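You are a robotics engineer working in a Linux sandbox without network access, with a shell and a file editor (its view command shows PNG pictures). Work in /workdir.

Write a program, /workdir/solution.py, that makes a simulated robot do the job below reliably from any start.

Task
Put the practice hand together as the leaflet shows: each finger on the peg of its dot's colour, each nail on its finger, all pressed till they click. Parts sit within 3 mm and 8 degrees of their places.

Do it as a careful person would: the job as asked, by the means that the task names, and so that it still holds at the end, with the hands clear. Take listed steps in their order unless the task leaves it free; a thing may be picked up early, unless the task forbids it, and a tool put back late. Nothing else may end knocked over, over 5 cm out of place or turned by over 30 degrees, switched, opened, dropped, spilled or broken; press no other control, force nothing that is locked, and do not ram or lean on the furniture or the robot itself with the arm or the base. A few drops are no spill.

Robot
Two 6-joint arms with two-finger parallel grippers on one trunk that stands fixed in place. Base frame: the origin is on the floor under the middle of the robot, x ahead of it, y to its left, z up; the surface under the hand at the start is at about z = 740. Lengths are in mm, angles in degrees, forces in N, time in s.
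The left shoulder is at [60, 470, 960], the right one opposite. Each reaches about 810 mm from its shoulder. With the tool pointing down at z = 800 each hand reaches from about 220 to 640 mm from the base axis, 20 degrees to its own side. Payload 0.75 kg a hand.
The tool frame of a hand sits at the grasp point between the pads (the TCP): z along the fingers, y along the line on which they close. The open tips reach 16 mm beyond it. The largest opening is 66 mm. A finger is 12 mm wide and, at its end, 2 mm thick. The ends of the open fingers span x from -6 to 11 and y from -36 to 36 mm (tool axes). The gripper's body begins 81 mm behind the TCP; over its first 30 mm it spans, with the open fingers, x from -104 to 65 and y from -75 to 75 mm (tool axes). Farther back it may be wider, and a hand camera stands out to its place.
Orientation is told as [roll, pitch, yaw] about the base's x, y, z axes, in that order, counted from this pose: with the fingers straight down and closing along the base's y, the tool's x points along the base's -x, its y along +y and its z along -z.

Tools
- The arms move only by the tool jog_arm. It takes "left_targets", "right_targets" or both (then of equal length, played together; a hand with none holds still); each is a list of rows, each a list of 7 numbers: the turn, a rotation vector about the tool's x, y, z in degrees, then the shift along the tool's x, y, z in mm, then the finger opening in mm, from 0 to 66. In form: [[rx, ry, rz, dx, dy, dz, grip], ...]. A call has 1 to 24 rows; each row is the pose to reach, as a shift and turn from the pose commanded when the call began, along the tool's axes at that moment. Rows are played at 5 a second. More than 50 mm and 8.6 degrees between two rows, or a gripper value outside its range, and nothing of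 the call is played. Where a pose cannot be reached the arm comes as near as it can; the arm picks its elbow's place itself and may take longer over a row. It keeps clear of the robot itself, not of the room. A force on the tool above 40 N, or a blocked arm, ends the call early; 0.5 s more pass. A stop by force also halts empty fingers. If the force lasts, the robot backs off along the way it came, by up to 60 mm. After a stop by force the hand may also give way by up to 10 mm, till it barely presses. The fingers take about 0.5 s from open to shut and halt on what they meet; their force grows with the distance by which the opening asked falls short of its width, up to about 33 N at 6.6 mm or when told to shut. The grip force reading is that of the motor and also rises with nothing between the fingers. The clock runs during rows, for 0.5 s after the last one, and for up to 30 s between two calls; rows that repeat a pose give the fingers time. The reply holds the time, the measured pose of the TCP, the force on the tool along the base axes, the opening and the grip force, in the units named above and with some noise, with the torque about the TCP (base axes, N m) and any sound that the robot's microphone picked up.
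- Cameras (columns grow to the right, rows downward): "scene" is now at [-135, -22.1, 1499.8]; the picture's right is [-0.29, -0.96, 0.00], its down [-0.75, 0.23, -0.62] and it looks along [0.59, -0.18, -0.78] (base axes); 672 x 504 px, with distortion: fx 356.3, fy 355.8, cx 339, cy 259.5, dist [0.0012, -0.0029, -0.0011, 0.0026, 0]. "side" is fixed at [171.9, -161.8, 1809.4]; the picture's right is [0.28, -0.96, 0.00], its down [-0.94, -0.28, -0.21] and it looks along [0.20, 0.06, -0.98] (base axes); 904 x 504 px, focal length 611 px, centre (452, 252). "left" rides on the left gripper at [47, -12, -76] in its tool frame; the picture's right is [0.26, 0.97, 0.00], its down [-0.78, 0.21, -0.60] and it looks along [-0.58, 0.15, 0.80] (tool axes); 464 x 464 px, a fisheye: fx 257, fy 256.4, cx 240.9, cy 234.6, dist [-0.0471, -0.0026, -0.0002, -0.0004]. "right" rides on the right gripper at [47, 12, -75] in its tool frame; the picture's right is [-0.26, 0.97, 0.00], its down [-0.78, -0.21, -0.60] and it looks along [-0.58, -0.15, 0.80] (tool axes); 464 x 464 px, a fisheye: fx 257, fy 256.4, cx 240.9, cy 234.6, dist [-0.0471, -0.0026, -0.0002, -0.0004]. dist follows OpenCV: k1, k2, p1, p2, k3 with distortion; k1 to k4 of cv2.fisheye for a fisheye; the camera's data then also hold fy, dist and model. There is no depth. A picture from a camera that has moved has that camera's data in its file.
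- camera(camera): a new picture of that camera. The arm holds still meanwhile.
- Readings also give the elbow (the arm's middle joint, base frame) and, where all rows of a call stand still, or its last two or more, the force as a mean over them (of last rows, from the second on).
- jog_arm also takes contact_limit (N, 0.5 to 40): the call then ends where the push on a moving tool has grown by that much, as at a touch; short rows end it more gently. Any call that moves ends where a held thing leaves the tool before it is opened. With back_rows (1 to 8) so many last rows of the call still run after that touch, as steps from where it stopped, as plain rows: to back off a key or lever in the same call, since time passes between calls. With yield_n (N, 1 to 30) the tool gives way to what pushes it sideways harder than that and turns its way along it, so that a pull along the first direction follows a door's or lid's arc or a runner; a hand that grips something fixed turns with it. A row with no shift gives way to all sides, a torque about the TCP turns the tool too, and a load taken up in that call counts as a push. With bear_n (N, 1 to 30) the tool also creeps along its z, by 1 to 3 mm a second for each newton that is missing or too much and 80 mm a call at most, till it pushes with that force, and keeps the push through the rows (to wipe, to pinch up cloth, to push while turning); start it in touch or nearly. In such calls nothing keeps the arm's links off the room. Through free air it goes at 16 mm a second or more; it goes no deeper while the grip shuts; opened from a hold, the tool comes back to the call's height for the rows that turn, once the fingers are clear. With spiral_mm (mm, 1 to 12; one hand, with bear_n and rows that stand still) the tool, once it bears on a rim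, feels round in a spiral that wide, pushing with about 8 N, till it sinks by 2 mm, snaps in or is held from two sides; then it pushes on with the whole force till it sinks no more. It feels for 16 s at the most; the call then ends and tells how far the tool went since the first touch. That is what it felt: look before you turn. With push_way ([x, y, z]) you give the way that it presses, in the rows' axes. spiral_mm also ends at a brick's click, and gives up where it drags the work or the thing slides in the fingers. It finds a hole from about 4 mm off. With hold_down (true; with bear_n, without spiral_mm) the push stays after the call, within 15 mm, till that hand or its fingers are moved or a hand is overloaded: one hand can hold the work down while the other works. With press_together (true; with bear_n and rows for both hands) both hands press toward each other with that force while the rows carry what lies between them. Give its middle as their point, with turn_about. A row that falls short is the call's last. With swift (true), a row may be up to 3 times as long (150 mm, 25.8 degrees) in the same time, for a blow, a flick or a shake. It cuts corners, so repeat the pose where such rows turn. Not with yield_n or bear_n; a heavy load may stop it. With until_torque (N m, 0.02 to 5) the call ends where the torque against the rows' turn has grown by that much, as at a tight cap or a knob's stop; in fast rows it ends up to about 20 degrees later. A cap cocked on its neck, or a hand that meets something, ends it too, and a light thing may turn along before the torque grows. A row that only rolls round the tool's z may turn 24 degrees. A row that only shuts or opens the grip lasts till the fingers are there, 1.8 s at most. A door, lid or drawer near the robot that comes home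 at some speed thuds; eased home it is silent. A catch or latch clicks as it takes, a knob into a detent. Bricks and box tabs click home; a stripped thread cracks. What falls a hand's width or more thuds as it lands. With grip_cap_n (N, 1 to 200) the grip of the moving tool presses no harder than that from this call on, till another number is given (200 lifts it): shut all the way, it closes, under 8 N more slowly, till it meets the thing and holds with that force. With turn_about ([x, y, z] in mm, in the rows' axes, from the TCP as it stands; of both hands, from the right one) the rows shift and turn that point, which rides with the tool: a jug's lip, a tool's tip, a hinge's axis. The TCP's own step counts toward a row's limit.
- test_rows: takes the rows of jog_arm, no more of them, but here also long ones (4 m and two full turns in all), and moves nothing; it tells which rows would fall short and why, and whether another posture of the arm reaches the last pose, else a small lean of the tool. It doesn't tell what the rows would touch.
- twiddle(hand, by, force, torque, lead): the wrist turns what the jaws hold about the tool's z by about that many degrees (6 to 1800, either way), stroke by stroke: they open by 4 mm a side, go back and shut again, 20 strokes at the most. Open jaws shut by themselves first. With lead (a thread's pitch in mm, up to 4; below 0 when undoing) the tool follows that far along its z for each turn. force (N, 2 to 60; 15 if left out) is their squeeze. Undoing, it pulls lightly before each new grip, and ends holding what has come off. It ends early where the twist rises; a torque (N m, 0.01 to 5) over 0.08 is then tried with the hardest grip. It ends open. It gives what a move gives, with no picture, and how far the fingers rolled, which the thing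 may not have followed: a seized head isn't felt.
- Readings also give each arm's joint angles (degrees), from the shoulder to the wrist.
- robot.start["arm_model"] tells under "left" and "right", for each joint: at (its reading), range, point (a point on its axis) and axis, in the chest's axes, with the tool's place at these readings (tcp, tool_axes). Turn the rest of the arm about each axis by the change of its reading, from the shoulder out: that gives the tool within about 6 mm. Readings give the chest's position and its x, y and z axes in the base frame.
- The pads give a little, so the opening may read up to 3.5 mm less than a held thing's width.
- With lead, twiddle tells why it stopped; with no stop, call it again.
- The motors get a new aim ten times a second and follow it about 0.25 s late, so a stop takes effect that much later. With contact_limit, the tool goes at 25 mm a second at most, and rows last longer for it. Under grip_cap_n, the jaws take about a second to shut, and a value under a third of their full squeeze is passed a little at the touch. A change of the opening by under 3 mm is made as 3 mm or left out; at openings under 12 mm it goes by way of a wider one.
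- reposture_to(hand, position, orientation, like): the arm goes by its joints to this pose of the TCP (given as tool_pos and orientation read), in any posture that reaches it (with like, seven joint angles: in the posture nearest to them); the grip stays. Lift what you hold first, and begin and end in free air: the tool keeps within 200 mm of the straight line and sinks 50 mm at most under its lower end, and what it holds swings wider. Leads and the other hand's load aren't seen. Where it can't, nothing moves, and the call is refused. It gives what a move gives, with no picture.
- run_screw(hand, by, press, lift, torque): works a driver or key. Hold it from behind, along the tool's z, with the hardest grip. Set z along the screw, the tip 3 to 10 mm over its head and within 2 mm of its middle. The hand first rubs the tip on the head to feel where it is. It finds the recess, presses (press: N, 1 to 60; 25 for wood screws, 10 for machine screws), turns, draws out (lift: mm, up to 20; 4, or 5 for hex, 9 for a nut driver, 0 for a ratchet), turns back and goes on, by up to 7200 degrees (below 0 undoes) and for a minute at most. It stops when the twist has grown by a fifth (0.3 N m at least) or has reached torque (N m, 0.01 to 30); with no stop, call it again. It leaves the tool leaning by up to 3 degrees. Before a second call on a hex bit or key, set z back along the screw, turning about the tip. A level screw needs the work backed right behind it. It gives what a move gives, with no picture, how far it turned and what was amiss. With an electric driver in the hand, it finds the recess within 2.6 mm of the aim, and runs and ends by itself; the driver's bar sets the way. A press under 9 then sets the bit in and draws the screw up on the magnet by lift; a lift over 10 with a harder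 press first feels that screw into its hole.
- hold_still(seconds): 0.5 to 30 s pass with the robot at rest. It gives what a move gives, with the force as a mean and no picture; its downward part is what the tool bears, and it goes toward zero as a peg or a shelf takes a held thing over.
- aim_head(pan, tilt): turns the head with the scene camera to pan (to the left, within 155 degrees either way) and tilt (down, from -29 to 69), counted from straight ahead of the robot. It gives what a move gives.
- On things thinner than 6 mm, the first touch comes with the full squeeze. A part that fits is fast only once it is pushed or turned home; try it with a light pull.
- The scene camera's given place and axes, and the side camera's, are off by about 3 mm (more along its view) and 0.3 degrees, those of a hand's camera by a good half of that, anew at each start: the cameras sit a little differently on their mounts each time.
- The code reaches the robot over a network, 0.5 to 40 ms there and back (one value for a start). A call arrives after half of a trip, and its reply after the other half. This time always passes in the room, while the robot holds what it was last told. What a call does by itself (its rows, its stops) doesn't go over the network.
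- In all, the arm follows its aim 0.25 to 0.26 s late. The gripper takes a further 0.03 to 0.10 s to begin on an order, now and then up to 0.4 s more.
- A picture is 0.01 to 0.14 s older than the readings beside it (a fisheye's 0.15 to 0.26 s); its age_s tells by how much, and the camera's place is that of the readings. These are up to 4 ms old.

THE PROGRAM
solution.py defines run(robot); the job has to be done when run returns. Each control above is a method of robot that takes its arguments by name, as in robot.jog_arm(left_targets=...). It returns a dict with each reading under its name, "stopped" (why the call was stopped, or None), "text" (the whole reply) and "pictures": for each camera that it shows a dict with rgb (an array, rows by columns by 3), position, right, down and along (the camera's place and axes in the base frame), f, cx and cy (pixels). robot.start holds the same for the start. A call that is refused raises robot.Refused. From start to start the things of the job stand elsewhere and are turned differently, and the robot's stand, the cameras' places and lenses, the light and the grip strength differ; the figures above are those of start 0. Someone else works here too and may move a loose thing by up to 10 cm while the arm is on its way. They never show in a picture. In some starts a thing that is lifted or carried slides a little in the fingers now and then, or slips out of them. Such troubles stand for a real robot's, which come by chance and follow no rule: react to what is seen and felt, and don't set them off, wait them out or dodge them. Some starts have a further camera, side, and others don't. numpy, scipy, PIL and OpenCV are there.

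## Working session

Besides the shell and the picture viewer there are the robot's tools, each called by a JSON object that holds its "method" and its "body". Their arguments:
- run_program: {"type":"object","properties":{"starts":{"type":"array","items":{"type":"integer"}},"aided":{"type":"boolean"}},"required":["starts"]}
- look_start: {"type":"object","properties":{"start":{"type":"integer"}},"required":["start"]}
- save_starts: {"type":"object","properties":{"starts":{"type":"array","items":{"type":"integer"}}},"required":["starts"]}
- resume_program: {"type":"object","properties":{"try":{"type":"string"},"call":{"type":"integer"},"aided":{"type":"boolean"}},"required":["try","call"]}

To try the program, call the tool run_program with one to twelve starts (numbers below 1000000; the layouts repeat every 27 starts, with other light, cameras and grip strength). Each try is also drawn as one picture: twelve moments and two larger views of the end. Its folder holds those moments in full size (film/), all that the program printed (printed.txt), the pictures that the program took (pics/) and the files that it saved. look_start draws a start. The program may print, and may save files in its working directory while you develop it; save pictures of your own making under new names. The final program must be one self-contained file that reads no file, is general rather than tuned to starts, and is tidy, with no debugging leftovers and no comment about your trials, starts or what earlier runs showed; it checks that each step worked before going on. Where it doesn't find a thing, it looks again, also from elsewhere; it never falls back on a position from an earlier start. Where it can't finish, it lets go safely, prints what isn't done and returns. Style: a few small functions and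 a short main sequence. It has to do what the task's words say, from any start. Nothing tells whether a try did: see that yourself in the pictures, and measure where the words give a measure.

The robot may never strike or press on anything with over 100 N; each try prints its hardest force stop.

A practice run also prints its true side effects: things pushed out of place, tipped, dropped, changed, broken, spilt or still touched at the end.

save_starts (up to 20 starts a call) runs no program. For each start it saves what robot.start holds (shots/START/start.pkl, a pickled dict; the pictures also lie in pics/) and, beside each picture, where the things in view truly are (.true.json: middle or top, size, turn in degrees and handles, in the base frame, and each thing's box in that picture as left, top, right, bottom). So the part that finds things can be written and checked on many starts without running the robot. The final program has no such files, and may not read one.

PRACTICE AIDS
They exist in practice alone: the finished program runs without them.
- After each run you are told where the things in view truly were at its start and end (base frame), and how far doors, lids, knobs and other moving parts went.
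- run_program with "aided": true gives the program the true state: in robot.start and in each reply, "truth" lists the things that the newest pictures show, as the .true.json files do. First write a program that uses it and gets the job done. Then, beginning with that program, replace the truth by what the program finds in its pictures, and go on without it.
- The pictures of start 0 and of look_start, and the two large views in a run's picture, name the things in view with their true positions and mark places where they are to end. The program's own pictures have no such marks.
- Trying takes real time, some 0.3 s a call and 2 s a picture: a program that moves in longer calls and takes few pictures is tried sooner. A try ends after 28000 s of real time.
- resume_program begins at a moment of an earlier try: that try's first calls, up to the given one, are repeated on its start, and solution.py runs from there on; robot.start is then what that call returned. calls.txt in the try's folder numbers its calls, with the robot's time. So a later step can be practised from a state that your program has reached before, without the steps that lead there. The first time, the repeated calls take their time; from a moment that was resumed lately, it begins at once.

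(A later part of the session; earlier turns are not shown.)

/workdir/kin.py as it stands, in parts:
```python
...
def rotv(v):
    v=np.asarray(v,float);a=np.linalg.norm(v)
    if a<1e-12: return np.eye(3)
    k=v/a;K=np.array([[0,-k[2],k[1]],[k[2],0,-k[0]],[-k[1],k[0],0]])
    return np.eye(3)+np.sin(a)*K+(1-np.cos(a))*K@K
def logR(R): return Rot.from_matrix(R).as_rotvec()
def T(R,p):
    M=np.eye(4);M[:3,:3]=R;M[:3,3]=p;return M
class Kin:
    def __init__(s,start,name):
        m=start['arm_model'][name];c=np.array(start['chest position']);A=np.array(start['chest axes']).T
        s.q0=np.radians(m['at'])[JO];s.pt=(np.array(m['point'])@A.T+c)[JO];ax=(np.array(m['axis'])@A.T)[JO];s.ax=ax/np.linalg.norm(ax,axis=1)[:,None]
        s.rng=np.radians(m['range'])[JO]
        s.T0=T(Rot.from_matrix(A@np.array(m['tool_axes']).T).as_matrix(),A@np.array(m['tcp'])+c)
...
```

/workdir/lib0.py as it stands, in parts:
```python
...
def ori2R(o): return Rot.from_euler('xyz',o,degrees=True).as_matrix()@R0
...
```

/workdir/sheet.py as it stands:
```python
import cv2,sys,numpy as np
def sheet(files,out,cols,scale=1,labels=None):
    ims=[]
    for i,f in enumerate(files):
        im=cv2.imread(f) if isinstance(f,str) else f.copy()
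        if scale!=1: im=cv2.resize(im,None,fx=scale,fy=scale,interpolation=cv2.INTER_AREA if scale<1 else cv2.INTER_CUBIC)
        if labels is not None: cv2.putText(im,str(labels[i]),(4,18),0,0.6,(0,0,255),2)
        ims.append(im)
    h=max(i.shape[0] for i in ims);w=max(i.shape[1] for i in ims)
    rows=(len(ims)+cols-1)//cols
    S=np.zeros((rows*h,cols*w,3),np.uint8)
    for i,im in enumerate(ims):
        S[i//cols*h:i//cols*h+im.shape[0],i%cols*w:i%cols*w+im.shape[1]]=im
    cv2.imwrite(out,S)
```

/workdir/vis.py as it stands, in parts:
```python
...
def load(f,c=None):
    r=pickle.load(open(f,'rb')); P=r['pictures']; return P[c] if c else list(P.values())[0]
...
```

View /workdir/view/a.png

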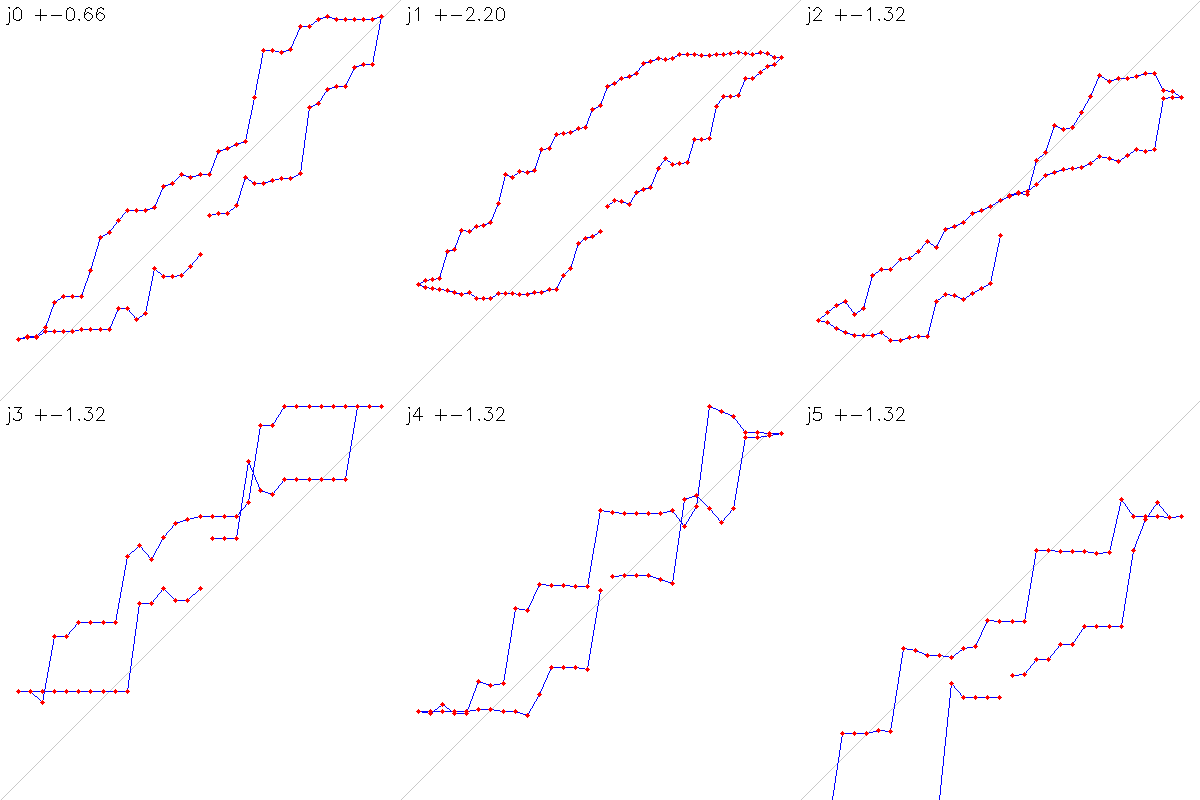

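```bash
cd /workdir; cat > cam.py <<'E'
import numpy as np, cv2
from kin import T,rotv,logR
def campose(p):
    R=np.array([p['right'],p['down'],p['along']],float).T;u,_,v=np.linalg.svd(R);return T(u@v,p['position'])
def proj(p,X):
    """camera-frame points to pixels"""
    X=np.asarray(X,float);d=p.get('dist');fy=p.get('fy',p['f'])
    if p.get('model')=='fisheye':
        r=np.hypot(X[...,0],X[...,1])+1e-12;t=np.arctan2(r,X[...,2]);t2=t*t
        s=t*(1+t2*(d[0]+t2*(d[1]+t2*(d[2]+t2*d[3]))))/r;x=X[...,0]*s;y=X[...,1]*s
    else:
        x=X[...,0]/X[...,2];y=X[...,1]/X[...,2]
        if d is not None:
            r=x*x+y*y;k=1+r*(d[0]+r*(d[1]+r*d[4]))
            x,y=x*k+2*d[2]*x*y+d[3]*(r+2*x*x),y*k+d[2]*(r+2*y*y)+2*d[3]*x*y
    return np.stack([p['f']*x+p['cx'],fy*y+p['cy']],-1)
def rays(p,uv):
    uv=np.asarray(uv,float);K=np.array([[p['f'],0,p['cx']],[0,p.get('fy',p['f']),p['cy']],[0,0,1]]);d=p.get('dist')
    if p.get('model')=='fisheye': n=cv2.fisheye.undistortPoints(uv.reshape(-1,1,2),K,np.array(d[:4],float))
    else: n=cv2.undistortPoints(uv.reshape(-1,1,2),K,None if d is None else np.array(d,float))
    n=n.reshape(uv.shape);v=np.concatenate([n,np.ones(n.shape[:-1]+(1,))],-1);return v/np.linalg.norm(v,axis=-1,keepdims=True)
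def ap(M,X): return np.asarray(X,float)@M[:3,:3].T+M[:3,3]
inv=np.linalg.inv
def ortho(p,M,xr,yr,z,res):
    """M: object to camera. rows run along -x, columns along -y"""
    xs=np.arange(xr[1],xr[0],-res);ys=np.arange(yr[1],yr[0],-res)
    X=np.stack([*np.meshgrid(xs,ys,indexing='ij'),np.full((len(xs),len(ys)),z)],-1)
    uv=proj(p,ap(M,X)).astype(np.float32)
    return cv2.remap(p['rgb'],uv[...,0],uv[...,1],cv2.INTER_CUBIC)
def grid(im,xr,yr,res,step):
    im=np.ascontiguousarray(im[...,::-1])
    for x in range(int(np.ceil(xr[0]/step))*step,int(xr[1])+1,step):
        r=int(round((xr[1]-x)/res));im[r:r+1,::4]=(255,255,0);cv2.putText(im,str(x),(0,r),0,.4,(0,255,255))
    for y in range(int(np.ceil(yr[0]/step))*step,int(yr[1])+1,step):
        c=int(round((yr[1]-y)/res));im[::4,c:c+1]=(255,255,0);cv2.putText(im,str(y),(c,10),0,.4,(0,255,255))
    return im
E
cat > an3.py <<'E'
from cam import *
import pickle,json,glob
from sheet import sheet
A=[]
for s in range(30):
    d=pickle.load(open(f'shots/{s}/start.pkl','rb'));p=d['pictures']['side']
    t=[t for t in json.load(open(f'shots/{s}/pics/000_side.true.json'))['things'] if 'base' in t['name']]
    if not t: continue
    c=t[0]['centre'];M=inv(campose(p))@T(np.eye(3),[c[0],c[1],740])
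    if s in (0,7): A.append(grid(ortho(p,M,(-140,140),(-140,140),15,.35),(-140,140),(-140,140),.35,20))
sheet(A,'view/a.png',2)
E
python3 an3.py
```

```text
(no output)
```

View /workdir/view/a.png

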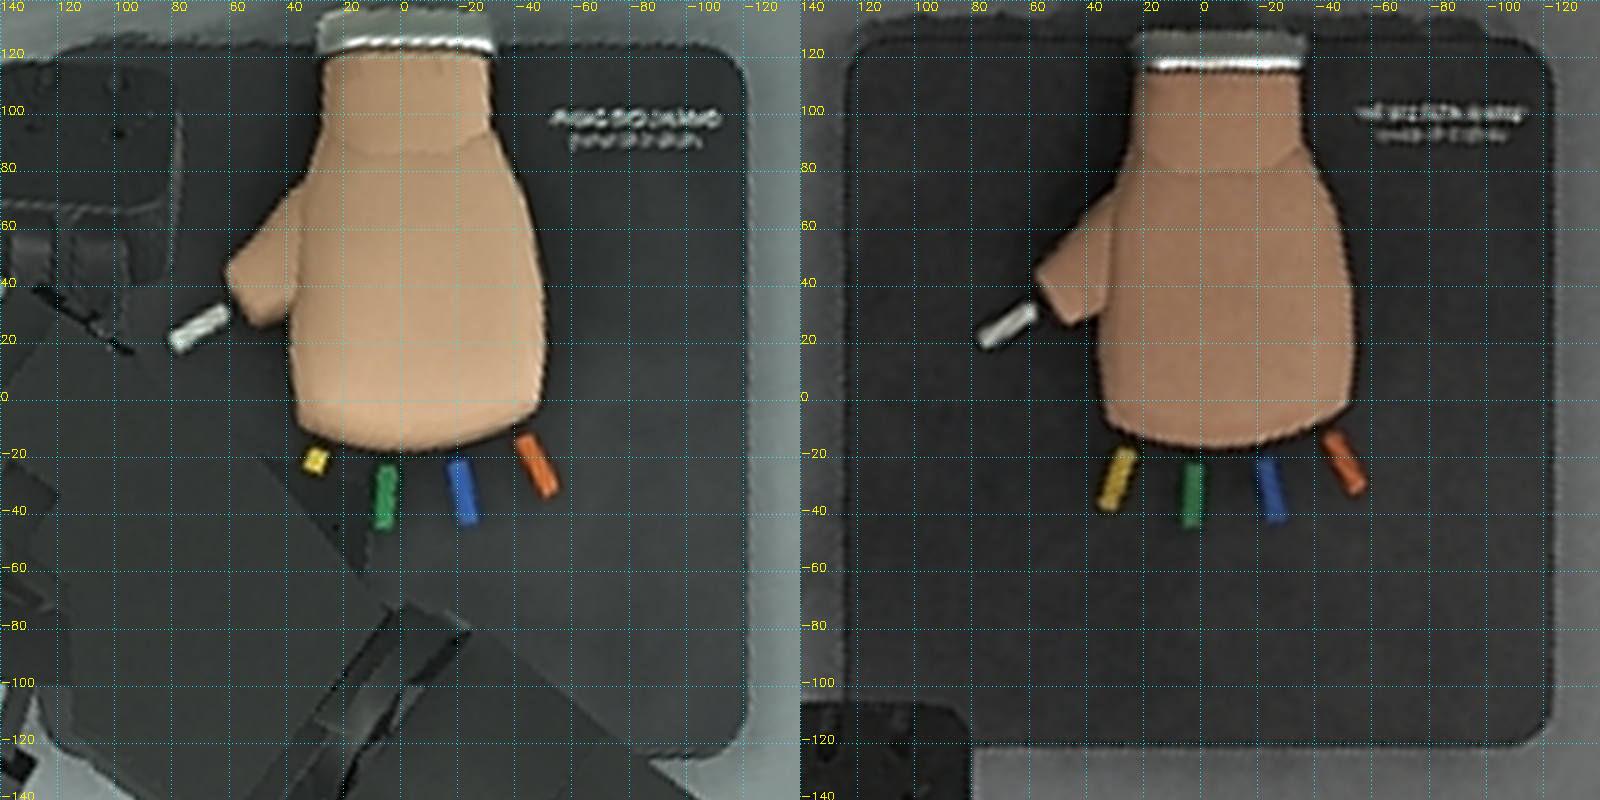

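```bash
cd /workdir; cat > fit.py <<'E'
import numpy as np, cv2
from cam import *
def Rz(a): return rotv([0,0,np.radians(a)])
def twist(v): return T(rotv(v[3:]),v[:3])
class Piece:
    def __init__(s,V,w=None,layer=1,name=''):
        s.V=np.asarray(V,float);s.w=None if w is None else np.asarray(w,float);s.layer=layer;s.name=name
def rim(V,M):
    C=-M[:3,:3].T@M[:3,3];d=V-C
    return cv2.convexHull((d[:,:2]/np.abs(d[:,2:])).astype(np.float32),returnPoints=False)[:,0]
def unit(v): return v/np.maximum(np.linalg.norm(v,axis=-1,keepdims=True),1e-12)
def samples(p,scene,gap=3.0,margin=2.0):
    """scene: list of (piece, M). returns per piece (i,j,f,uv,n)"""
    cones=[];raw=[]
    for pc,M in scene:
        i=rim(pc.V,M);j=np.roll(i,-1);A=ap(M,pc.V[i]);B=np.roll(A,-1,0)
        N=unit(np.cross(A,B));N*=np.sign((N@A.mean(0)).sum());cones.append(N);raw.append((i,j,A,B,N))
    out=[]
    for k,((pc,M),(i,j,A,B,N)) in enumerate(zip(scene,raw)):
        if pc.w is None: out.append(None);continue
        a,b=unit(A),unit(B);ln=np.arccos(np.clip((a*b).sum(1),-1,1))*p['f'];cum=np.r_[0,np.cumsum(ln)]
        n=max(8,int(cum[-1]/gap));t=(np.arange(n)+.5)*cum[-1]/n;e=np.searchsorted(cum,t)-1;g=(t-cum[e])/ln[e]
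        th=ln[e]/p['f'];wa=np.sin((1-g)*th)/np.linalg.norm(A[e],axis=1);wb=np.sin(g*th)/np.linalg.norm(B[e],axis=1);f=wb/(wa+wb)
        X=A[e]+f[:,None]*(B[e]-A[e]);d=unit(X);uv=proj(p,X)
        tg=unit(proj(p,d+1e-3*np.cross(N[e],d))-uv);nr=np.c_[tg[:,1],-tg[:,0]];nr*=np.sign(((proj(p,d-1e-3*N[e])-uv)*nr).sum(1))[:,None]
        h,w=p['rgb'].shape[:2]
        ok=(uv>4).all(1)&(uv[:,0]<w-5)&(uv[:,1]<h-5)&(d[:,2]>(.5 if p.get('model')=='fisheye' else .1))
        for m,(o,_) in enumerate(scene):
            if m!=k and o.layer>=pc.layer: ok&=(d@cones[m].T).min(1)<-margin/p['f']
        out.append((i[e][ok],j[e][ok],f[ok],uv[ok],nr[ok]))
    return out
def profile(im,uv,nr,r):
    s=np.arange(-r-1,r+1.01,.5);tg=np.c_[-nr[:,1],nr[:,0]]
    P=uv[:,None]+s[None,:,None]*nr[:,None]
    return s,sum(cv2.remap(im,(P+k*tg[:,None]).astype(np.float32),None,cv2.INTER_LINEAR) for k in (-1,0,1))/3
def edges(im,uv,nr,w,r):
    s,Pf=profile(im,uv,nr,r);v=Pf@w;g=v[:,:-4]+v[:,1:-3]-v[:,3:-1]-v[:,4:];s=s[2:-2];g=g/3
    k=np.clip((g*np.exp(-.5*(s/r)**2)).argmax(1),1,len(s)-2);a=np.arange(len(k))
    for _ in range(2): k=np.clip(k+(g[a,k+1]>g[a,k])*1-(g[a,k-1]>g[a,k])*1,1,len(s)-2)
    l,c,u=g[a,k-1],g[a,k],g[a,k+1];good=(c>=l)&(c>=u)
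    return s[k]+.5*np.clip(.5*(l-u)/np.minimum(l-2*c+u,-1e-6),-1,1),np.where(good,c,0)
def prep(p):
    if 'im' not in p:
        im=p['rgb'].astype(np.float32);x=im[::4,::4].reshape(-1,3);m=x.mean(1)
        g=x[(m>45)&(m<220)&(np.ptp(x,axis=1)<.2*m)];c=np.median(g/g.mean(1,keepdims=True),0)
        p['im']=(im/c).astype(np.float32)
    return p['im']
def measure(p,scene,r,gap=3.0,thr=5):
    out=[]
    for (pc,M),S in zip(scene,samples(p,scene,gap)):
        if S is None or not len(S[0]): out.append(None);continue
        i,j,f,uv,nr=S;o,c=edges(prep(p),uv,nr,pc.w,r);ok=c>thr
        out.append(dict(i=i[ok],j=j[ok],f=f[ok,None],uv=(uv+o[:,None]*nr)[ok],n=nr[ok],c=c[ok],all=len(i),uv0=uv))
    return out
def pts(V,m): return V[m['i']]*(1-m['f'])+V[m['j']]*m['f']
def resid(p,M,X,uv,n): return ((proj(p,ap(M,X))-uv)*n).sum(1)
def posejac(p,M,X,uv,n):
    r=resid(p,M,X,uv,n);J=np.empty((len(r),6))
    for k,h in enumerate([1e-2]*3+[1e-4]*3):
        J[:,k]=(resid(p,M@twist(np.eye(6)[k]*h),X,uv,n)-r)/h
    return r,J
def fitpose(p,pieces,M,others=(),sig=(20,20,20,.2,.2,.2),radii=(12,8,5,3,2,2)):
    M0=M;W=1/np.array(sig)**2
    for rad in radii:
        ms=measure(p,[(pc,M) for pc in pieces]+list(others),rad)[:len(pieces)]
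        use=[(pc,m) for pc,m in zip(pieces,ms) if m is not None]
        X=np.vstack([pts(pc.V,m) for pc,m in use]);uv=np.vstack([m['uv'] for _,m in use]);n=np.vstack([m['n'] for _,m in use])
        for it in range(4):
            r,J=posejac(p,M,X,uv,n);w=1/(1+(r/max(.4,rad/(3+2*it)))**2)
            D=inv(M0)@M;e=np.r_[D[:3,3],logR(D[:3,:3])]
            H=J.T@(J*w[:,None])+np.diag(W);M=M@twist(-np.linalg.solve(H,J.T@(w*r)+W*e))
    return M,dict(H=H,r=r,n=len(r),all=sum(m['all'] for _,m in use),inl=int((np.abs(r)<1).sum()))
def draw(p,scene,s=2,r=2,flip=True,box=None):
    im=cv2.resize(p['rgb'][...,::-1],None,fx=s,fy=s,interpolation=cv2.INTER_CUBIC)
    for (pc,M),m in zip(scene,measure(p,scene,r)):
        if pc.w is None:
            A=ap(M,pc.V[rim(pc.V,M)]);B=np.roll(A,-1,0);X=(A[:,None]+(B-A)[:,None]*np.linspace(0,1,12)[None,:,None]).reshape(-1,3)
            cv2.polylines(im,[((proj(p,X)+.5)*s-.5).astype(np.int32)],True,(255,0,255))
        if m is None: continue
        for u in m['uv0']: cv2.circle(im,tuple(int(v) for v in ((u+.5)*s-.5)*16),12,(0,255,255),-1,cv2.LINE_AA,4)
        for u in m['uv']: cv2.circle(im,tuple(int(v) for v in ((u+.5)*s-.5)*16),10,(255,80,0),-1,cv2.LINE_AA,4)
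    if box is not None: im=im[box[1]*s:box[3]*s,box[0]*s:box[2]*s]
    return np.ascontiguousarray(im[::-1,::-1]) if flip else im
def bundle(views,build,par,free,iters=4,rad=2,sig=None,verbose=True,extra=None):
    """views: dicts p, M (list of poses), build(par,view)-> list per body of pieces; others in view['others']"""
    for it in range(iters):
        n=len(free);H=np.zeros((n,n));g=np.zeros(n);back=[];allr=[];cache={}
        for v in views:
            key=v.get('key')
            if key not in cache:
                cache[key]=(build(par,v),[build({**par,k:par[k]+.01},v) for k in free])
            pcs,alt=cache[key];p=v['p'];M=v['M']
            ms=measure(p,[(pc,M) for pc in pcs]+list(v.get('others',())),rad)[:len(pcs)]
            idx=[k for k,m in enumerate(ms) if m is not None and len(m['i'])]
            if not idx: back.append(None);continue
            XX=lambda P:np.vstack([pts(P[k].V,ms[k]) for k in idx]);uv=np.vstack([ms[k]['uv'] for k in idx]);nr=np.vstack([ms[k]['n'] for k in idx])
            X=XX(pcs);r,J=posejac(p,M,X,uv,nr)
            G=np.stack([(resid(p,M,X+np.eye(3)[a]*.01,uv,nr)-r)/.01 for a in range(3)],1)
            K=np.stack([((XX(P)-X)*G).sum(1)/.01 for P in alt],1)
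            w=1/(1+(r/max(.4,rad/4))**2);A=J.T@(J*w[:,None])+np.diag(v.get('W',[1e-3]*3+[1]*3));B=J.T@(K*w[:,None]);a=J.T@(w*r)
            Ai=inv(A);H+=K.T@(K*w[:,None])-B.T@Ai@B;g+=K.T@(w*r)-B.T@Ai@a;back.append((Ai,B,a));allr.append(r);v['r']=r;v['names']=np.concatenate([[pcs[k].name]*len(ms[k]['i']) for k in idx])
        d=-np.linalg.solve(H+np.eye(n)*1.0,g)
        for k,x in zip(free,d): par[k]+=x
        for v,b in zip(views,back):
            if b: v['M']=v['M']@twist(-b[0]@(b[2]+b[1]@d))
        r=np.concatenate(allr)
        if verbose: print('it',it,'n',len(r),'mad',np.median(np.abs(r)).round(3),'step',np.abs(d).max().round(3))
    return np.sqrt(np.diag(inv(H+np.eye(n)*1e-3)))
E
cat > an4.py <<'E'
from fit import *
import pickle
from sheet import sheet
D=pickle.load(open('runs/006_start0/log.pkl','rb'))
ims=[]
for e in D['log'][0:44:4]:
    p=e['pic'];ims.append(p['rgb'][::-1,::-1,::-1])
sheet(ims+[D['log'][50]['pic']['rgb'][::-1,::-1,::-1]],'view/a.png',4,.8)
E
python3 an4.py
```

```text
(no output)
```

View /workdir/view/a.png

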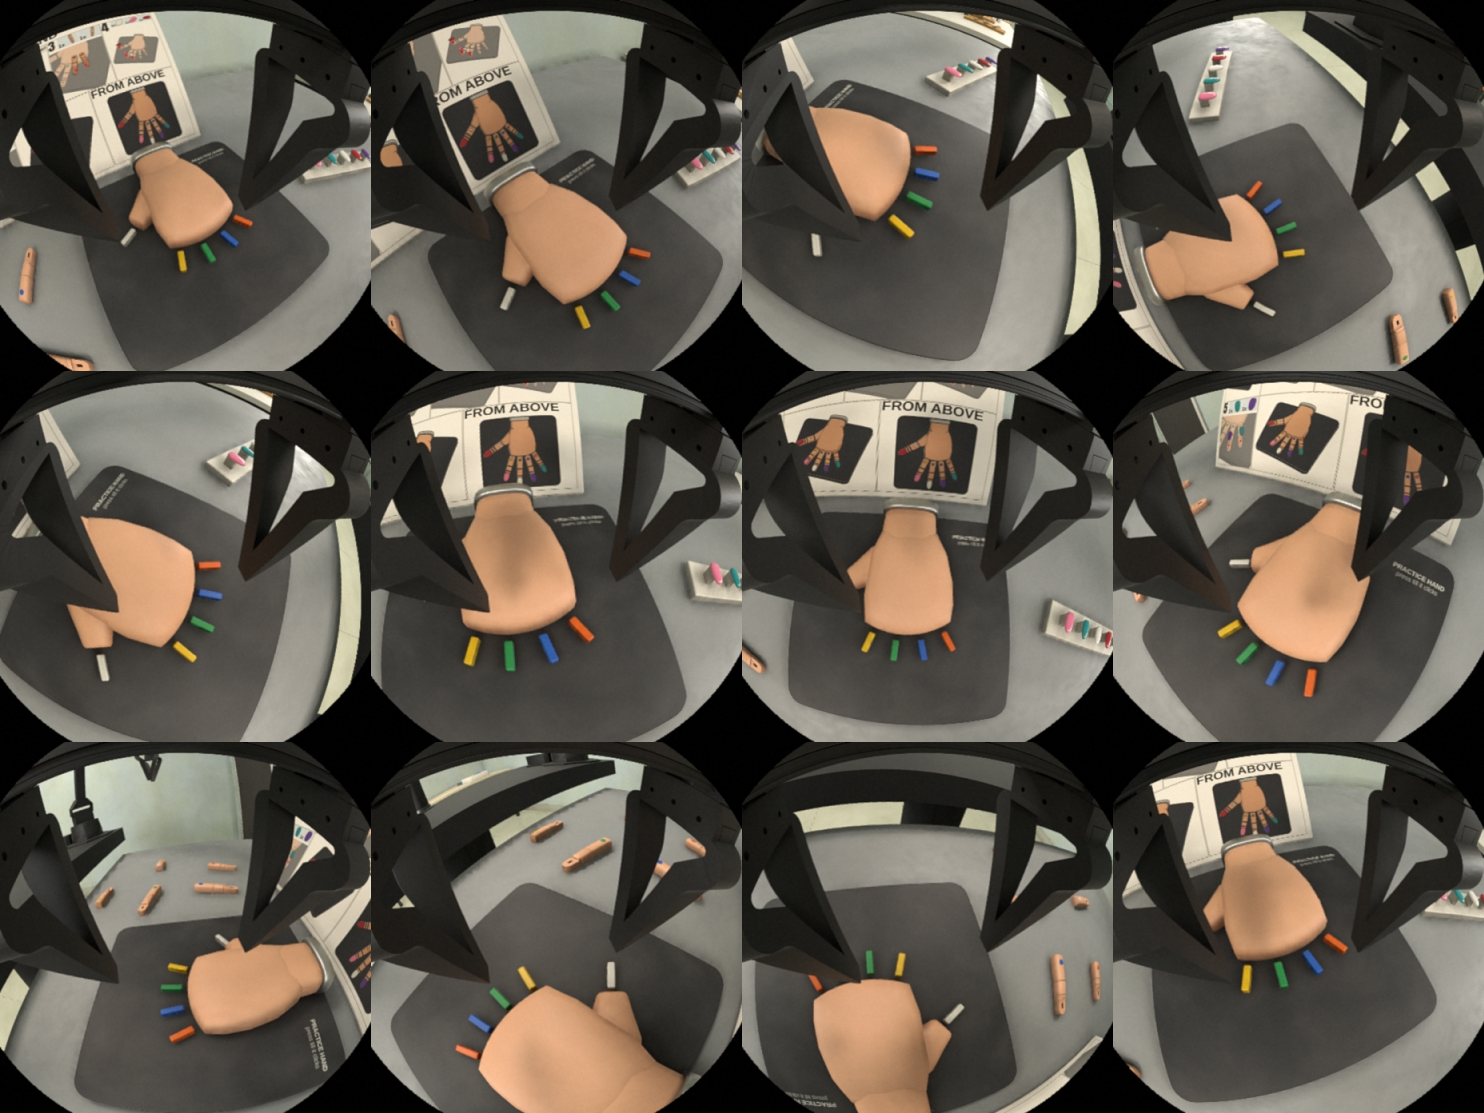

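```bash
cd /workdir; cat > model.py <<'E'
from fit import *
NAMES=['thumb','index','middle','ring','little']
ANG=dict(zip(NAMES,[-58,-20,-4,12,28]))
LUM=np.ones(3)/3
WSKIN=np.array([1,0,-1.])
WPEG=dict(thumb=LUM,index=[.5,.5,-1],middle=[-.7,1,-.3],ring=[-1,0,1],little=[1,-.4,-.6])
def rrect(a,b,r,n=6):
    t=np.linspace(0,np.pi/2,n)
    return np.vstack([np.c_[sx*(a-r+r*np.cos(t)),sy*(b-r+r*np.sin(t))] for sx in(1,-1) for sy in(1,-1)])
def atz(xy,z): return np.c_[xy,np.full(len(xy),z)]
def sect(a,b,e,n=32):
    t=np.arange(n)*2*np.pi/n;c,s=np.cos(t),np.sin(t)
    return np.c_[a*np.sign(c)*np.abs(c)**(2/e),b*np.sign(s)*np.abs(s)**(2/e)]
BASE=dict(T=12,pr=18,pb=1.5,pa=125,pl=10,pw=2.5,ph=7,pv=.5,e=2.6,we=2.3,te=2.3)
for n,(x,y) in zip(NAMES,[(25,69),(-28,31),(-33,4),(-32,-23),(-22,-49)]): BASE.update({n+'x':x,n+'y':y,n+'a':ANG[n]})
PAL=[(-14,-7,10,40,6,2,10),(-10,-7,12,42,10,2,10),(-2,-7,14,43,14,1,6),(18,-7,16,44,17,0,0),(45,-7,18,42,19,0,0),(70,-5,19,36,19,0,0),(90,-3,19,28,17,0,0)]
for i,r in enumerate(PAL): BASE.update({f's{i}{k}':v for k,v in zip('x y z a b k q'.split(),r)})
BASE.update(wy=-3,wz=19,wa=28,wb=17,wx=116,cx=124,ca=30,cb=20)
BASE.update(t0x=35,t0y=52,t0z=11,t0a=12,t0b=10,t1x=60,t1y=25,t1z=15,t1a=17,t1b=14,t0r=-58,t1r=-45)
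def base(P,v=None):
    out=[Piece(np.vstack([atz(rrect(P['pa']-d,P['pa']-d,P['pr']-d),z) for d,z in[(0,-P['T']),(0,-P['pb']),(P['pb'],0)]]),-LUM,0,'plate')]
    for n in NAMES:
        V=np.vstack([atz(rrect(P['pl']-d,P['pw']-d,0,1),z) for d,z in[(0,0),(0,P['ph']-P['pv']),(P['pv'],P['ph'])]])
        V=np.vstack([V,V*[1,-1,1]]) if 0 else V
        out.append(Piece(V@Rz(P[n+'a']).T+[P[n+'x'],P[n+'y'],0],WPEG[n],1,n+'peg'))
    L=[]
    for i in range(len(PAL)):
        x,y,z,a,b,k,q=[P[f's{i}{c}'] for c in 'xyzabkq'];S=sect(a,b,P['e']);u=S[:,0]/a
        L.append(np.c_[x-k*u+q*u*u,y+S[:,0],np.maximum(z+S[:,1],0)])
    out.append(Piece(np.vstack(L),WSKIN,1,'palm'))
    S=sect(P['wa'],P['wb'],P['we'])+[P['wy'],P['wz']]
    out.append(Piece(np.vstack([np.c_[np.full(len(S),x),S] for x in(75,P['wx'])]),WSKIN,1,'wrist'))
    S=sect(P['ca'],P['cb'],P['we'])+[P['wy'],P['wz']]
    out.append(Piece(np.vstack([np.c_[np.full(len(S),x),S] for x in(P['wx'],P['cx'])]),None,1,'cuff'))
    L=[]
    for t in('t0','t1'):
        S=sect(P[t+'a'],P[t+'b'],P['te']);L.append(np.c_[np.zeros(len(S)),S]@Rz(P[t+'r']).T+[P[t+'x'],P[t+'y'],P[t+'z']])
    out.append(Piece(np.vstack(L),WSKIN,1,'stump'))
    return out
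def rrect(a,b,r,n=6):
    t=np.linspace(0,np.pi/2,n)
    return np.vstack([np.c_[sx*(a-r+r*np.cos(t)),sy*(b-r+r*np.sin(t))] for sx in(1,-1) for sy in(1,-1)])
JAW=[(-4,0,16),(6,0,16),(-4,2,16),(6,2,16),(-28,0,-58),(-28,20,-58),(22,0,-24),(22,16,-24),(30,16,-45),(30,30,-45),(22,0,-40),(-28,0,-78),(-28,30,-78),(10,40,-70)]
def jaws(w):
    V=np.array(JAW,float)+[0,w/2,0]
    return [Piece(V*[1,s,1],None,9,'jaw') for s in(1,-1)]
def rim(V,M):
    A=ap(M,V);a=unit(A);c=unit(a.mean(0))
    for _ in range(20):
        k=(a@c).argmin()
        if a[k]@c>.1: break
        c=unit(c+.2*a[k])
    u=unit(np.cross(c,[.3,.5,.1]));B=np.array([u,np.cross(c,u)])
    return cv2.convexHull((A@B.T/np.maximum(A@c,1e-3)[:,None]).astype(np.float32),returnPoints=False)[:,0]
import fit;fit.rim=rim
from lib0 import ori2R
def toolpose(l,n='right'): return T(ori2R(l[n+'_orientation']),l[n+'_tool_pos'])
def gripper(p,l,n='right'):
    M=inv(campose(p))@toolpose(l,n);return [(j,M) for j in jaws(l[n+'_gripper_width'])]
E
cat > an4.py <<'E'
from model import *
import pickle
from sheet import sheet
ims=[]
for f in ['004_start0/mid1','005_start0/g1','005_start0/g2']:
    r=pickle.load(open(f'runs/{f}.pkl','rb'));p=r['pictures']['right'];p['rgb']=np.clip(p['rgb']*1.6,0,255).astype(np.uint8)
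    ims.append(draw(p,gripper(p,r['last']),s=2))
D=pickle.load(open('runs/006_start0/log.pkl','rb'))
e=D['log'][4];p=e['pic'];M=inv(campose(p))@T(np.eye(3),[470,-200,752])
ims.append(draw(p,[(b,M) for b in base(BASE)]+gripper(p,e['last'])))
sheet(ims,'view/a.png',2,.85)
E
python3 an4.py
```

```text
(no output)
```

View /workdir/view/a.png

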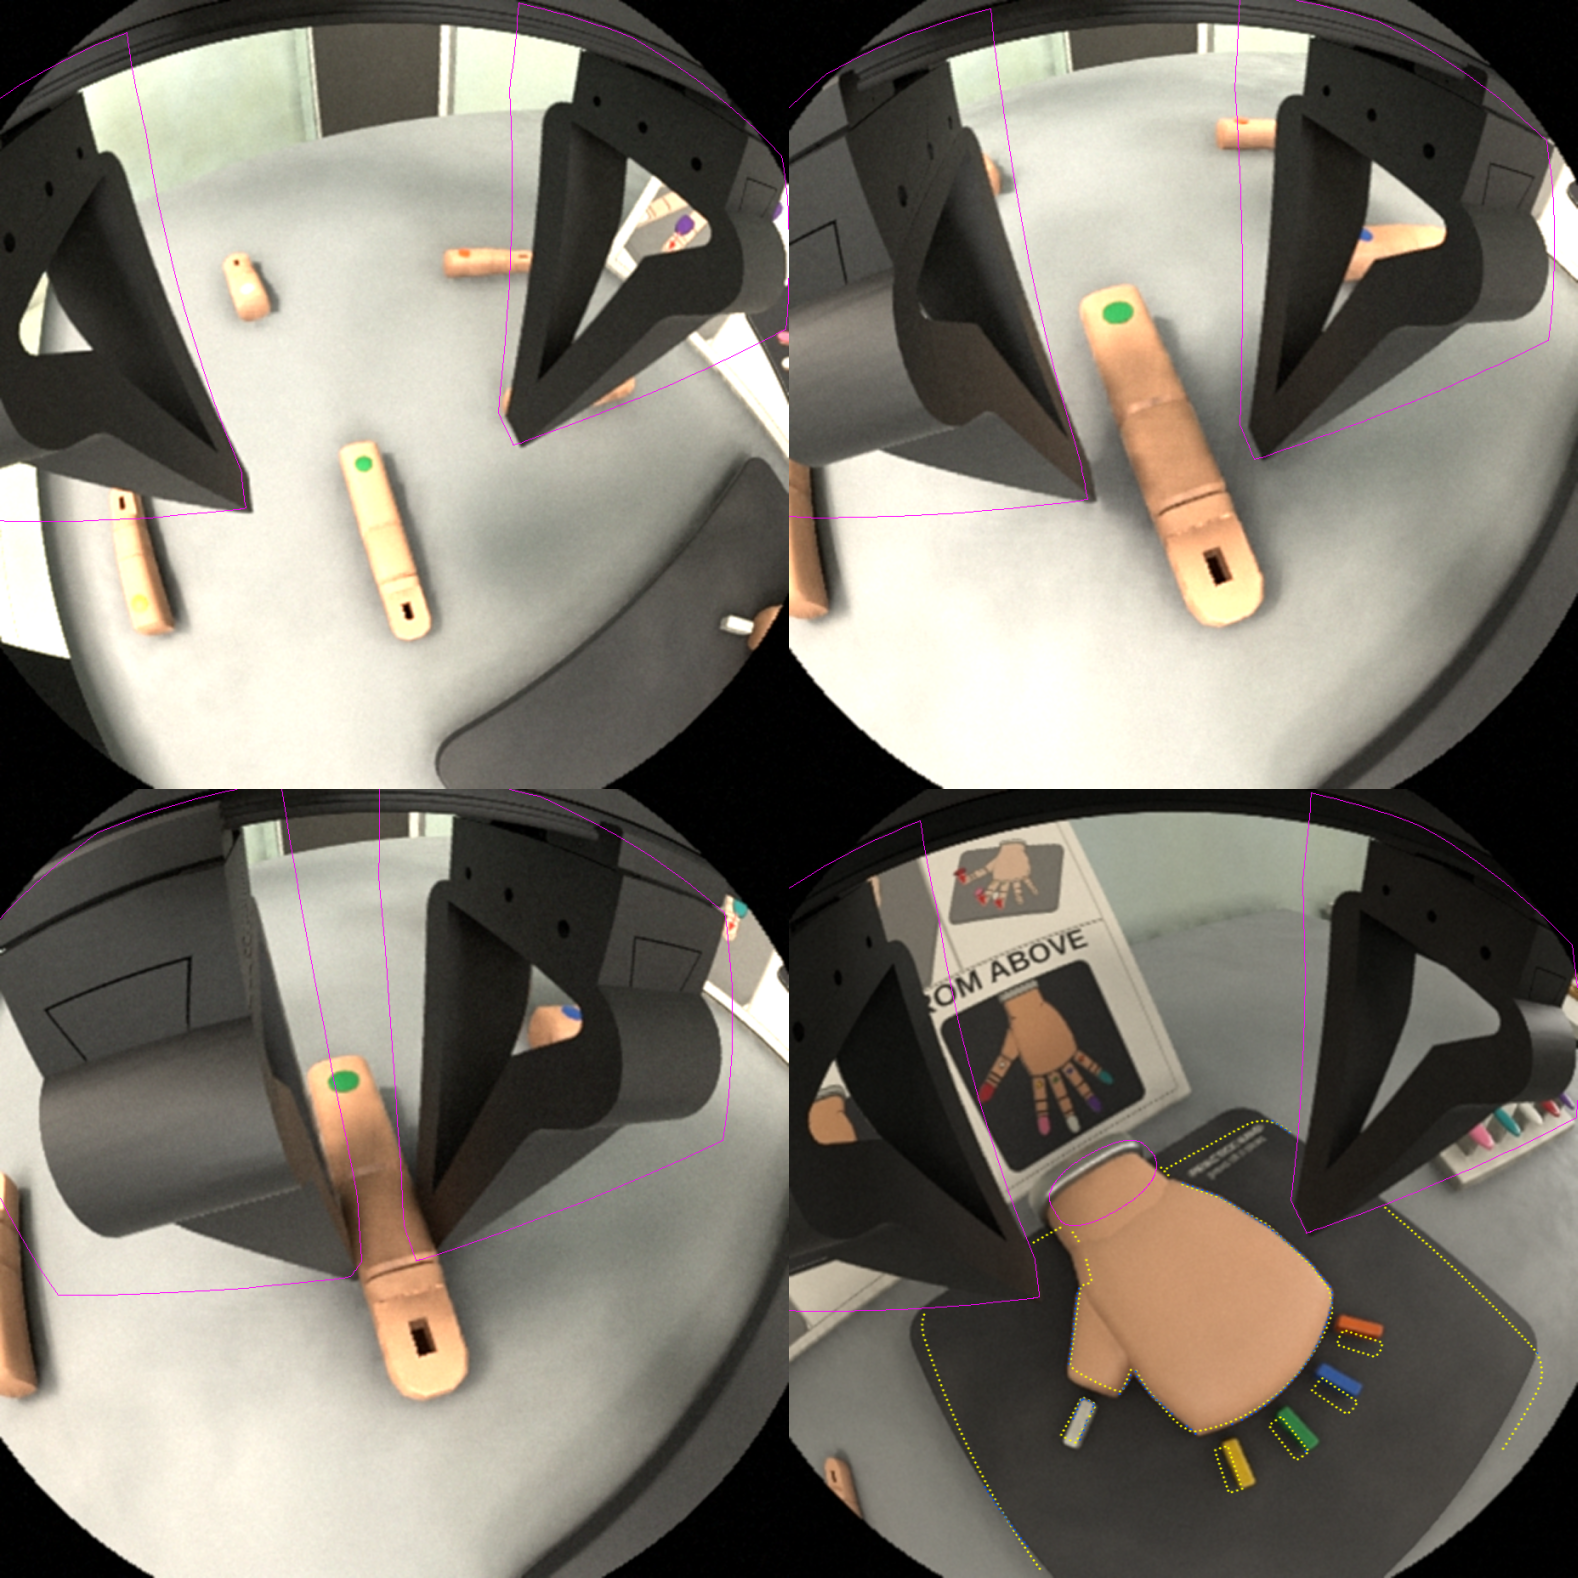

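```bash
cd /workdir; cat > ba_base.py <<'E'
from model import *
import pickle,time
from sheet import sheet
np.set_printoptions(precision=2,suppress=True,linewidth=200)
views=[];pcs=base(BASE)
def shiftsearch(p,pcs,M,others,R=36):
    ims=prep(p);best=[]
    S=samples(p,[(b,M) for b in pcs]+others,gap=4)
    d=np.stack(np.meshgrid(*[np.arange(-R,R+1,2.)]*2),-1).reshape(-1,2);sc=np.zeros(len(d))
    for pc,s in zip(pcs,S):
        if s is None or not len(s[0]): continue
        f=cv2.GaussianBlur(ims@pc.w.astype(np.float32),(0,0),1.5);uv,n=s[3],s[4]
        g=lambda k:cv2.remap(f,(uv[None]+d[:,None]+k*n[None]).astype(np.float32),None,cv2.INTER_LINEAR)
        sc+=np.clip(g(-2.5)-g(2.5),-10,25).sum(1)
    k=d[sc.argmax()];c=proj(p,M[:3,3]);a,b=rays(p,c),rays(p,c+k)
    return T(rotv(np.cross(a,b)),[0,0,0])@M
for s,c in [(0,(470,-200)),(4,(420,-200)),(10,(420,-300))]:
    D=pickle.load(open(f'runs/006_start{s}/log.pkl','rb'))
    for k,e in enumerate(D['log']):
        if e['tag']!='base': continue
        p=e['pic'];B=T(np.eye(3),[*c,752]);M0=inv(campose(p))@B;G=gripper(p,e['last'])
        M=shiftsearch(p,pcs,M0,G)
        M,info=fitpose(p,pcs,M,G)
        views.append(dict(p=p,M=M,others=G,s=s,k=k,B=B,e=e,info=info))
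    print(s,[(round(v['info']['inl']/v['info']['all'],1)) for v in views if v['s']==s])
P=dict(BASE);free=[k for k in P if k not in('pa','cx','ca','cb','middlex','middley','middlea')]
for rad in(4,3,2):
    sd=bundle(views,base,P,free,iters=3,rad=rad)
    pcs=base(P)
    for v in views: v['M'],v['info']=fitpose(v['p'],pcs,v['M'],v['others'],radii=(8,4,2))
print({k:round(float(P[k]),2) for k in P})
print([(round(v['info']['inl']/v['info']['all'],1)) for v in views])
for v in views: v['p'].pop('im')
pickle.dump((P,views),open('ba_base.pkl','wb'))
E
time python3 ba_base.py
```

```text
0 [0.6, 0.6, 0.7, 0.7, 0.7, 0.6, 0.6, 0.7, 0.6, 0.6, 0.7, 0.7, 0.8, 0.6, 0.6, 0.7, 0.6, 0.8, 0.6, 0.6, 0.7, 0.7, 0.6, 0.6, 0.7, 0.7, 0.7, 0.8, 0.6, 0.7, 0.6, 0.8, 0.6, 0.7, 0.7, 0.5, 0.7, 0.8, 0.8, 0.8, 0.7, 0.6, 0.6, 0.6]
4 [0.6, 0.7, 0.7, 0.6, 0.7, 0.6, 0.6, 0.7, 0.6, 0.6, 0.6, 0.7, 0.8, 0.6, 0.6, 0.7, 0.6, 0.7, 0.6, 0.6, 0.7, 0.7, 0.6, 0.7, 0.7, 0.7, 0.8, 0.8, 0.6, 0.7, 0.6, 0.8, 0.6, 0.6, 0.7, 0.6, 0.7, 0.8, 0.8, 0.8, 0.7, 0.7, 0.6, 0.6]
10 [0.6, 0.7, 0.7, 0.6, 0.7, 0.6, 0.6, 0.7, 0.6, 0.6, 0.6, 0.6, 0.7, 0.6, 0.6, 0.6, 0.6, 0.7, 0.6, 0.6, 0.7, 0.7, 0.6, 0.7, 0.7, 0.7, 0.8, 0.8, 0.6, 0.7, 0.6, 0.8, 0.6, 0.7, 0.8, 0.6, 0.7, 0.7, 0.7, 0.7, 0.7, 0.6, 0.6, 0.6]
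it 0 n 49439 mad 0.38 step 5.114
it 1 n 53835 mad 0.305 step 2.947
it 2 n 54702 mad 0.248 step 1.186
it 0 n 54069 mad 0.196 step 0.958
it 1 n 54108 mad 0.182 step 0.969
it 2 n 54111 mad 0.177 step 0.905
it 0 n 53872 mad 0.163 step 0.631
it 1 n 53880 mad 0.159 step 0.56
it 2 n 53873 mad 0.154 step 0.413
{'T': 12.0, 'pr': 18.08, 'pb': 0.73, 'pa': 125.0, 'pl': 9.87, 'pw': 2.05, 'ph': 7.09, 'pv': -0.97, 'e': 3.51, 'we': 2.96, 'te': 3.77, 'thumbx': 23.16, 'thumby': 68.26, 'thumba': -57.86, 'indexx': -30.34, 'indexy': 30.23, 'indexa': -19.97, 'middlex': -33.0, 'middley': 4.0, 'middlea': -4.0, 'ringx': -34.23, 'ringy': -23.82, 'ringa': 12.02, 'littlex': -24.75, 'littley': -49.57, 'littlea': 28.12, 's0x': -19.3, 's0y': -6.43, 's0z': 8.2, 's0a': 40.26, 's0b': 4.91, 's0k': 1.6, 's0q': 10.59, 's1x': -9.26, 's1y': -7.81, 's1z': 8.62, 's1a': 41.81, 's1b': 13.95, 's1k': 2.39, 's1q': 2.21, 's2x': -6.6, 's2y': -7.83, 's2z': 8.77, 's2a': 42.34, 's2b': 16.66, 's2k': 1.58, 's2q': 4.09, 's3x': 16.16, 's3y': -7.34, 's3z': 9.56, 's3a': 44.32, 's3b': 18.71, 's3k': -1.05, 's3q': -2.4, 's4x': 41.08, 's4y': -7.29, 's4z': 10.58, 's4a': 43.38, 's4b': 20.36, 's4k': -1.82, 's4q': -4.16, 's5x': 66.26, 's5y': -5.54, 's5z': 12.21, 's5a': 39.48, 's5b': 20.65, 's5k': -0.69, 's5q': -3.11, 's6x': 90.29, 's6y': -2.57, 's6z': 14.89, 's6a': 27.73, 's6b': 19.3, 's6k': 2.75, 's6q': 0.06, 'wy': -3.24, 'wz': 17.93, 'wa': 28.72, 'wb': 17.48, 'wx': 116.0, 'cx': 124.0, 'ca': 30.0, 'cb': 20.0, 't0x': 32.42, 't0y': 53.92, 't0z': 9.15, 't0a': 10.3, 't0b': 8.02, 't1x': 51.96, 't1y': 19.98, 't1z': 13.45, 't1a': 21.73, 't1b': 11.75, 't0r': -58.16, 't1r': -45.83}
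[1.0, 0.9, 1.0, 1.0, 0.9, 0.9, 1.0, 1.0, 0.9, 0.9, 0.9, 0.9, 1.0, 1.0, 0.9, 0.9, 0.9, 1.0, 0.9, 0.9, 0.9, 1.0, 1.0, 0.9, 1.0, 0.9, 1.0, 1.0, 0.9, 1.0, 0.9, 0.9, 1.0, 0.9, 1.0, 1.0, 0.9, 0.9, 0.9, 1.0, 0.9, 0.9, 0.9, 0.9, 1.0, 0.9, 1.0, 1.0, 1.0, 0.9, 0.9, 1.0, 0.9, 0.9, 0.9, 0.9, 1.0, 0.9, 0.9, 0.9, 1.0, 1.0, 0.9, 0.9, 0.9, 1.0, 1.0, 1.0, 1.0, 0.9, 1.0, 1.0, 0.9, 1.0, 0.9, 0.9, 0.9, 0.9, 0.9, 1.0, 0.9, 0.9, 0.9, 0.9, 1.0, 0.9, 0.9, 0.9, 1.0, 0.9, 1.0, 0.9, 0.9, 0.9, 1.0, 1.0, 0.9, 0.9, 0.9, 0.9, 1.0, 0.9, 0.9, 0.9, 0.9, 1.0, 0.9, 0.9, 0.9, 0.9, 0.9, 0.9, 1.0, 0.9, 1.0, 1.0, 0.9, 1.0, 0.9, 0.9, 1.0, 0.9, 0.9, 1.0, 0.9, 0.9, 0.9, 0.9, 1.0, 0.9, 0.9, 0.9]
real	0m35.759s
user	0m51.747s
sys	0m0.659s
```

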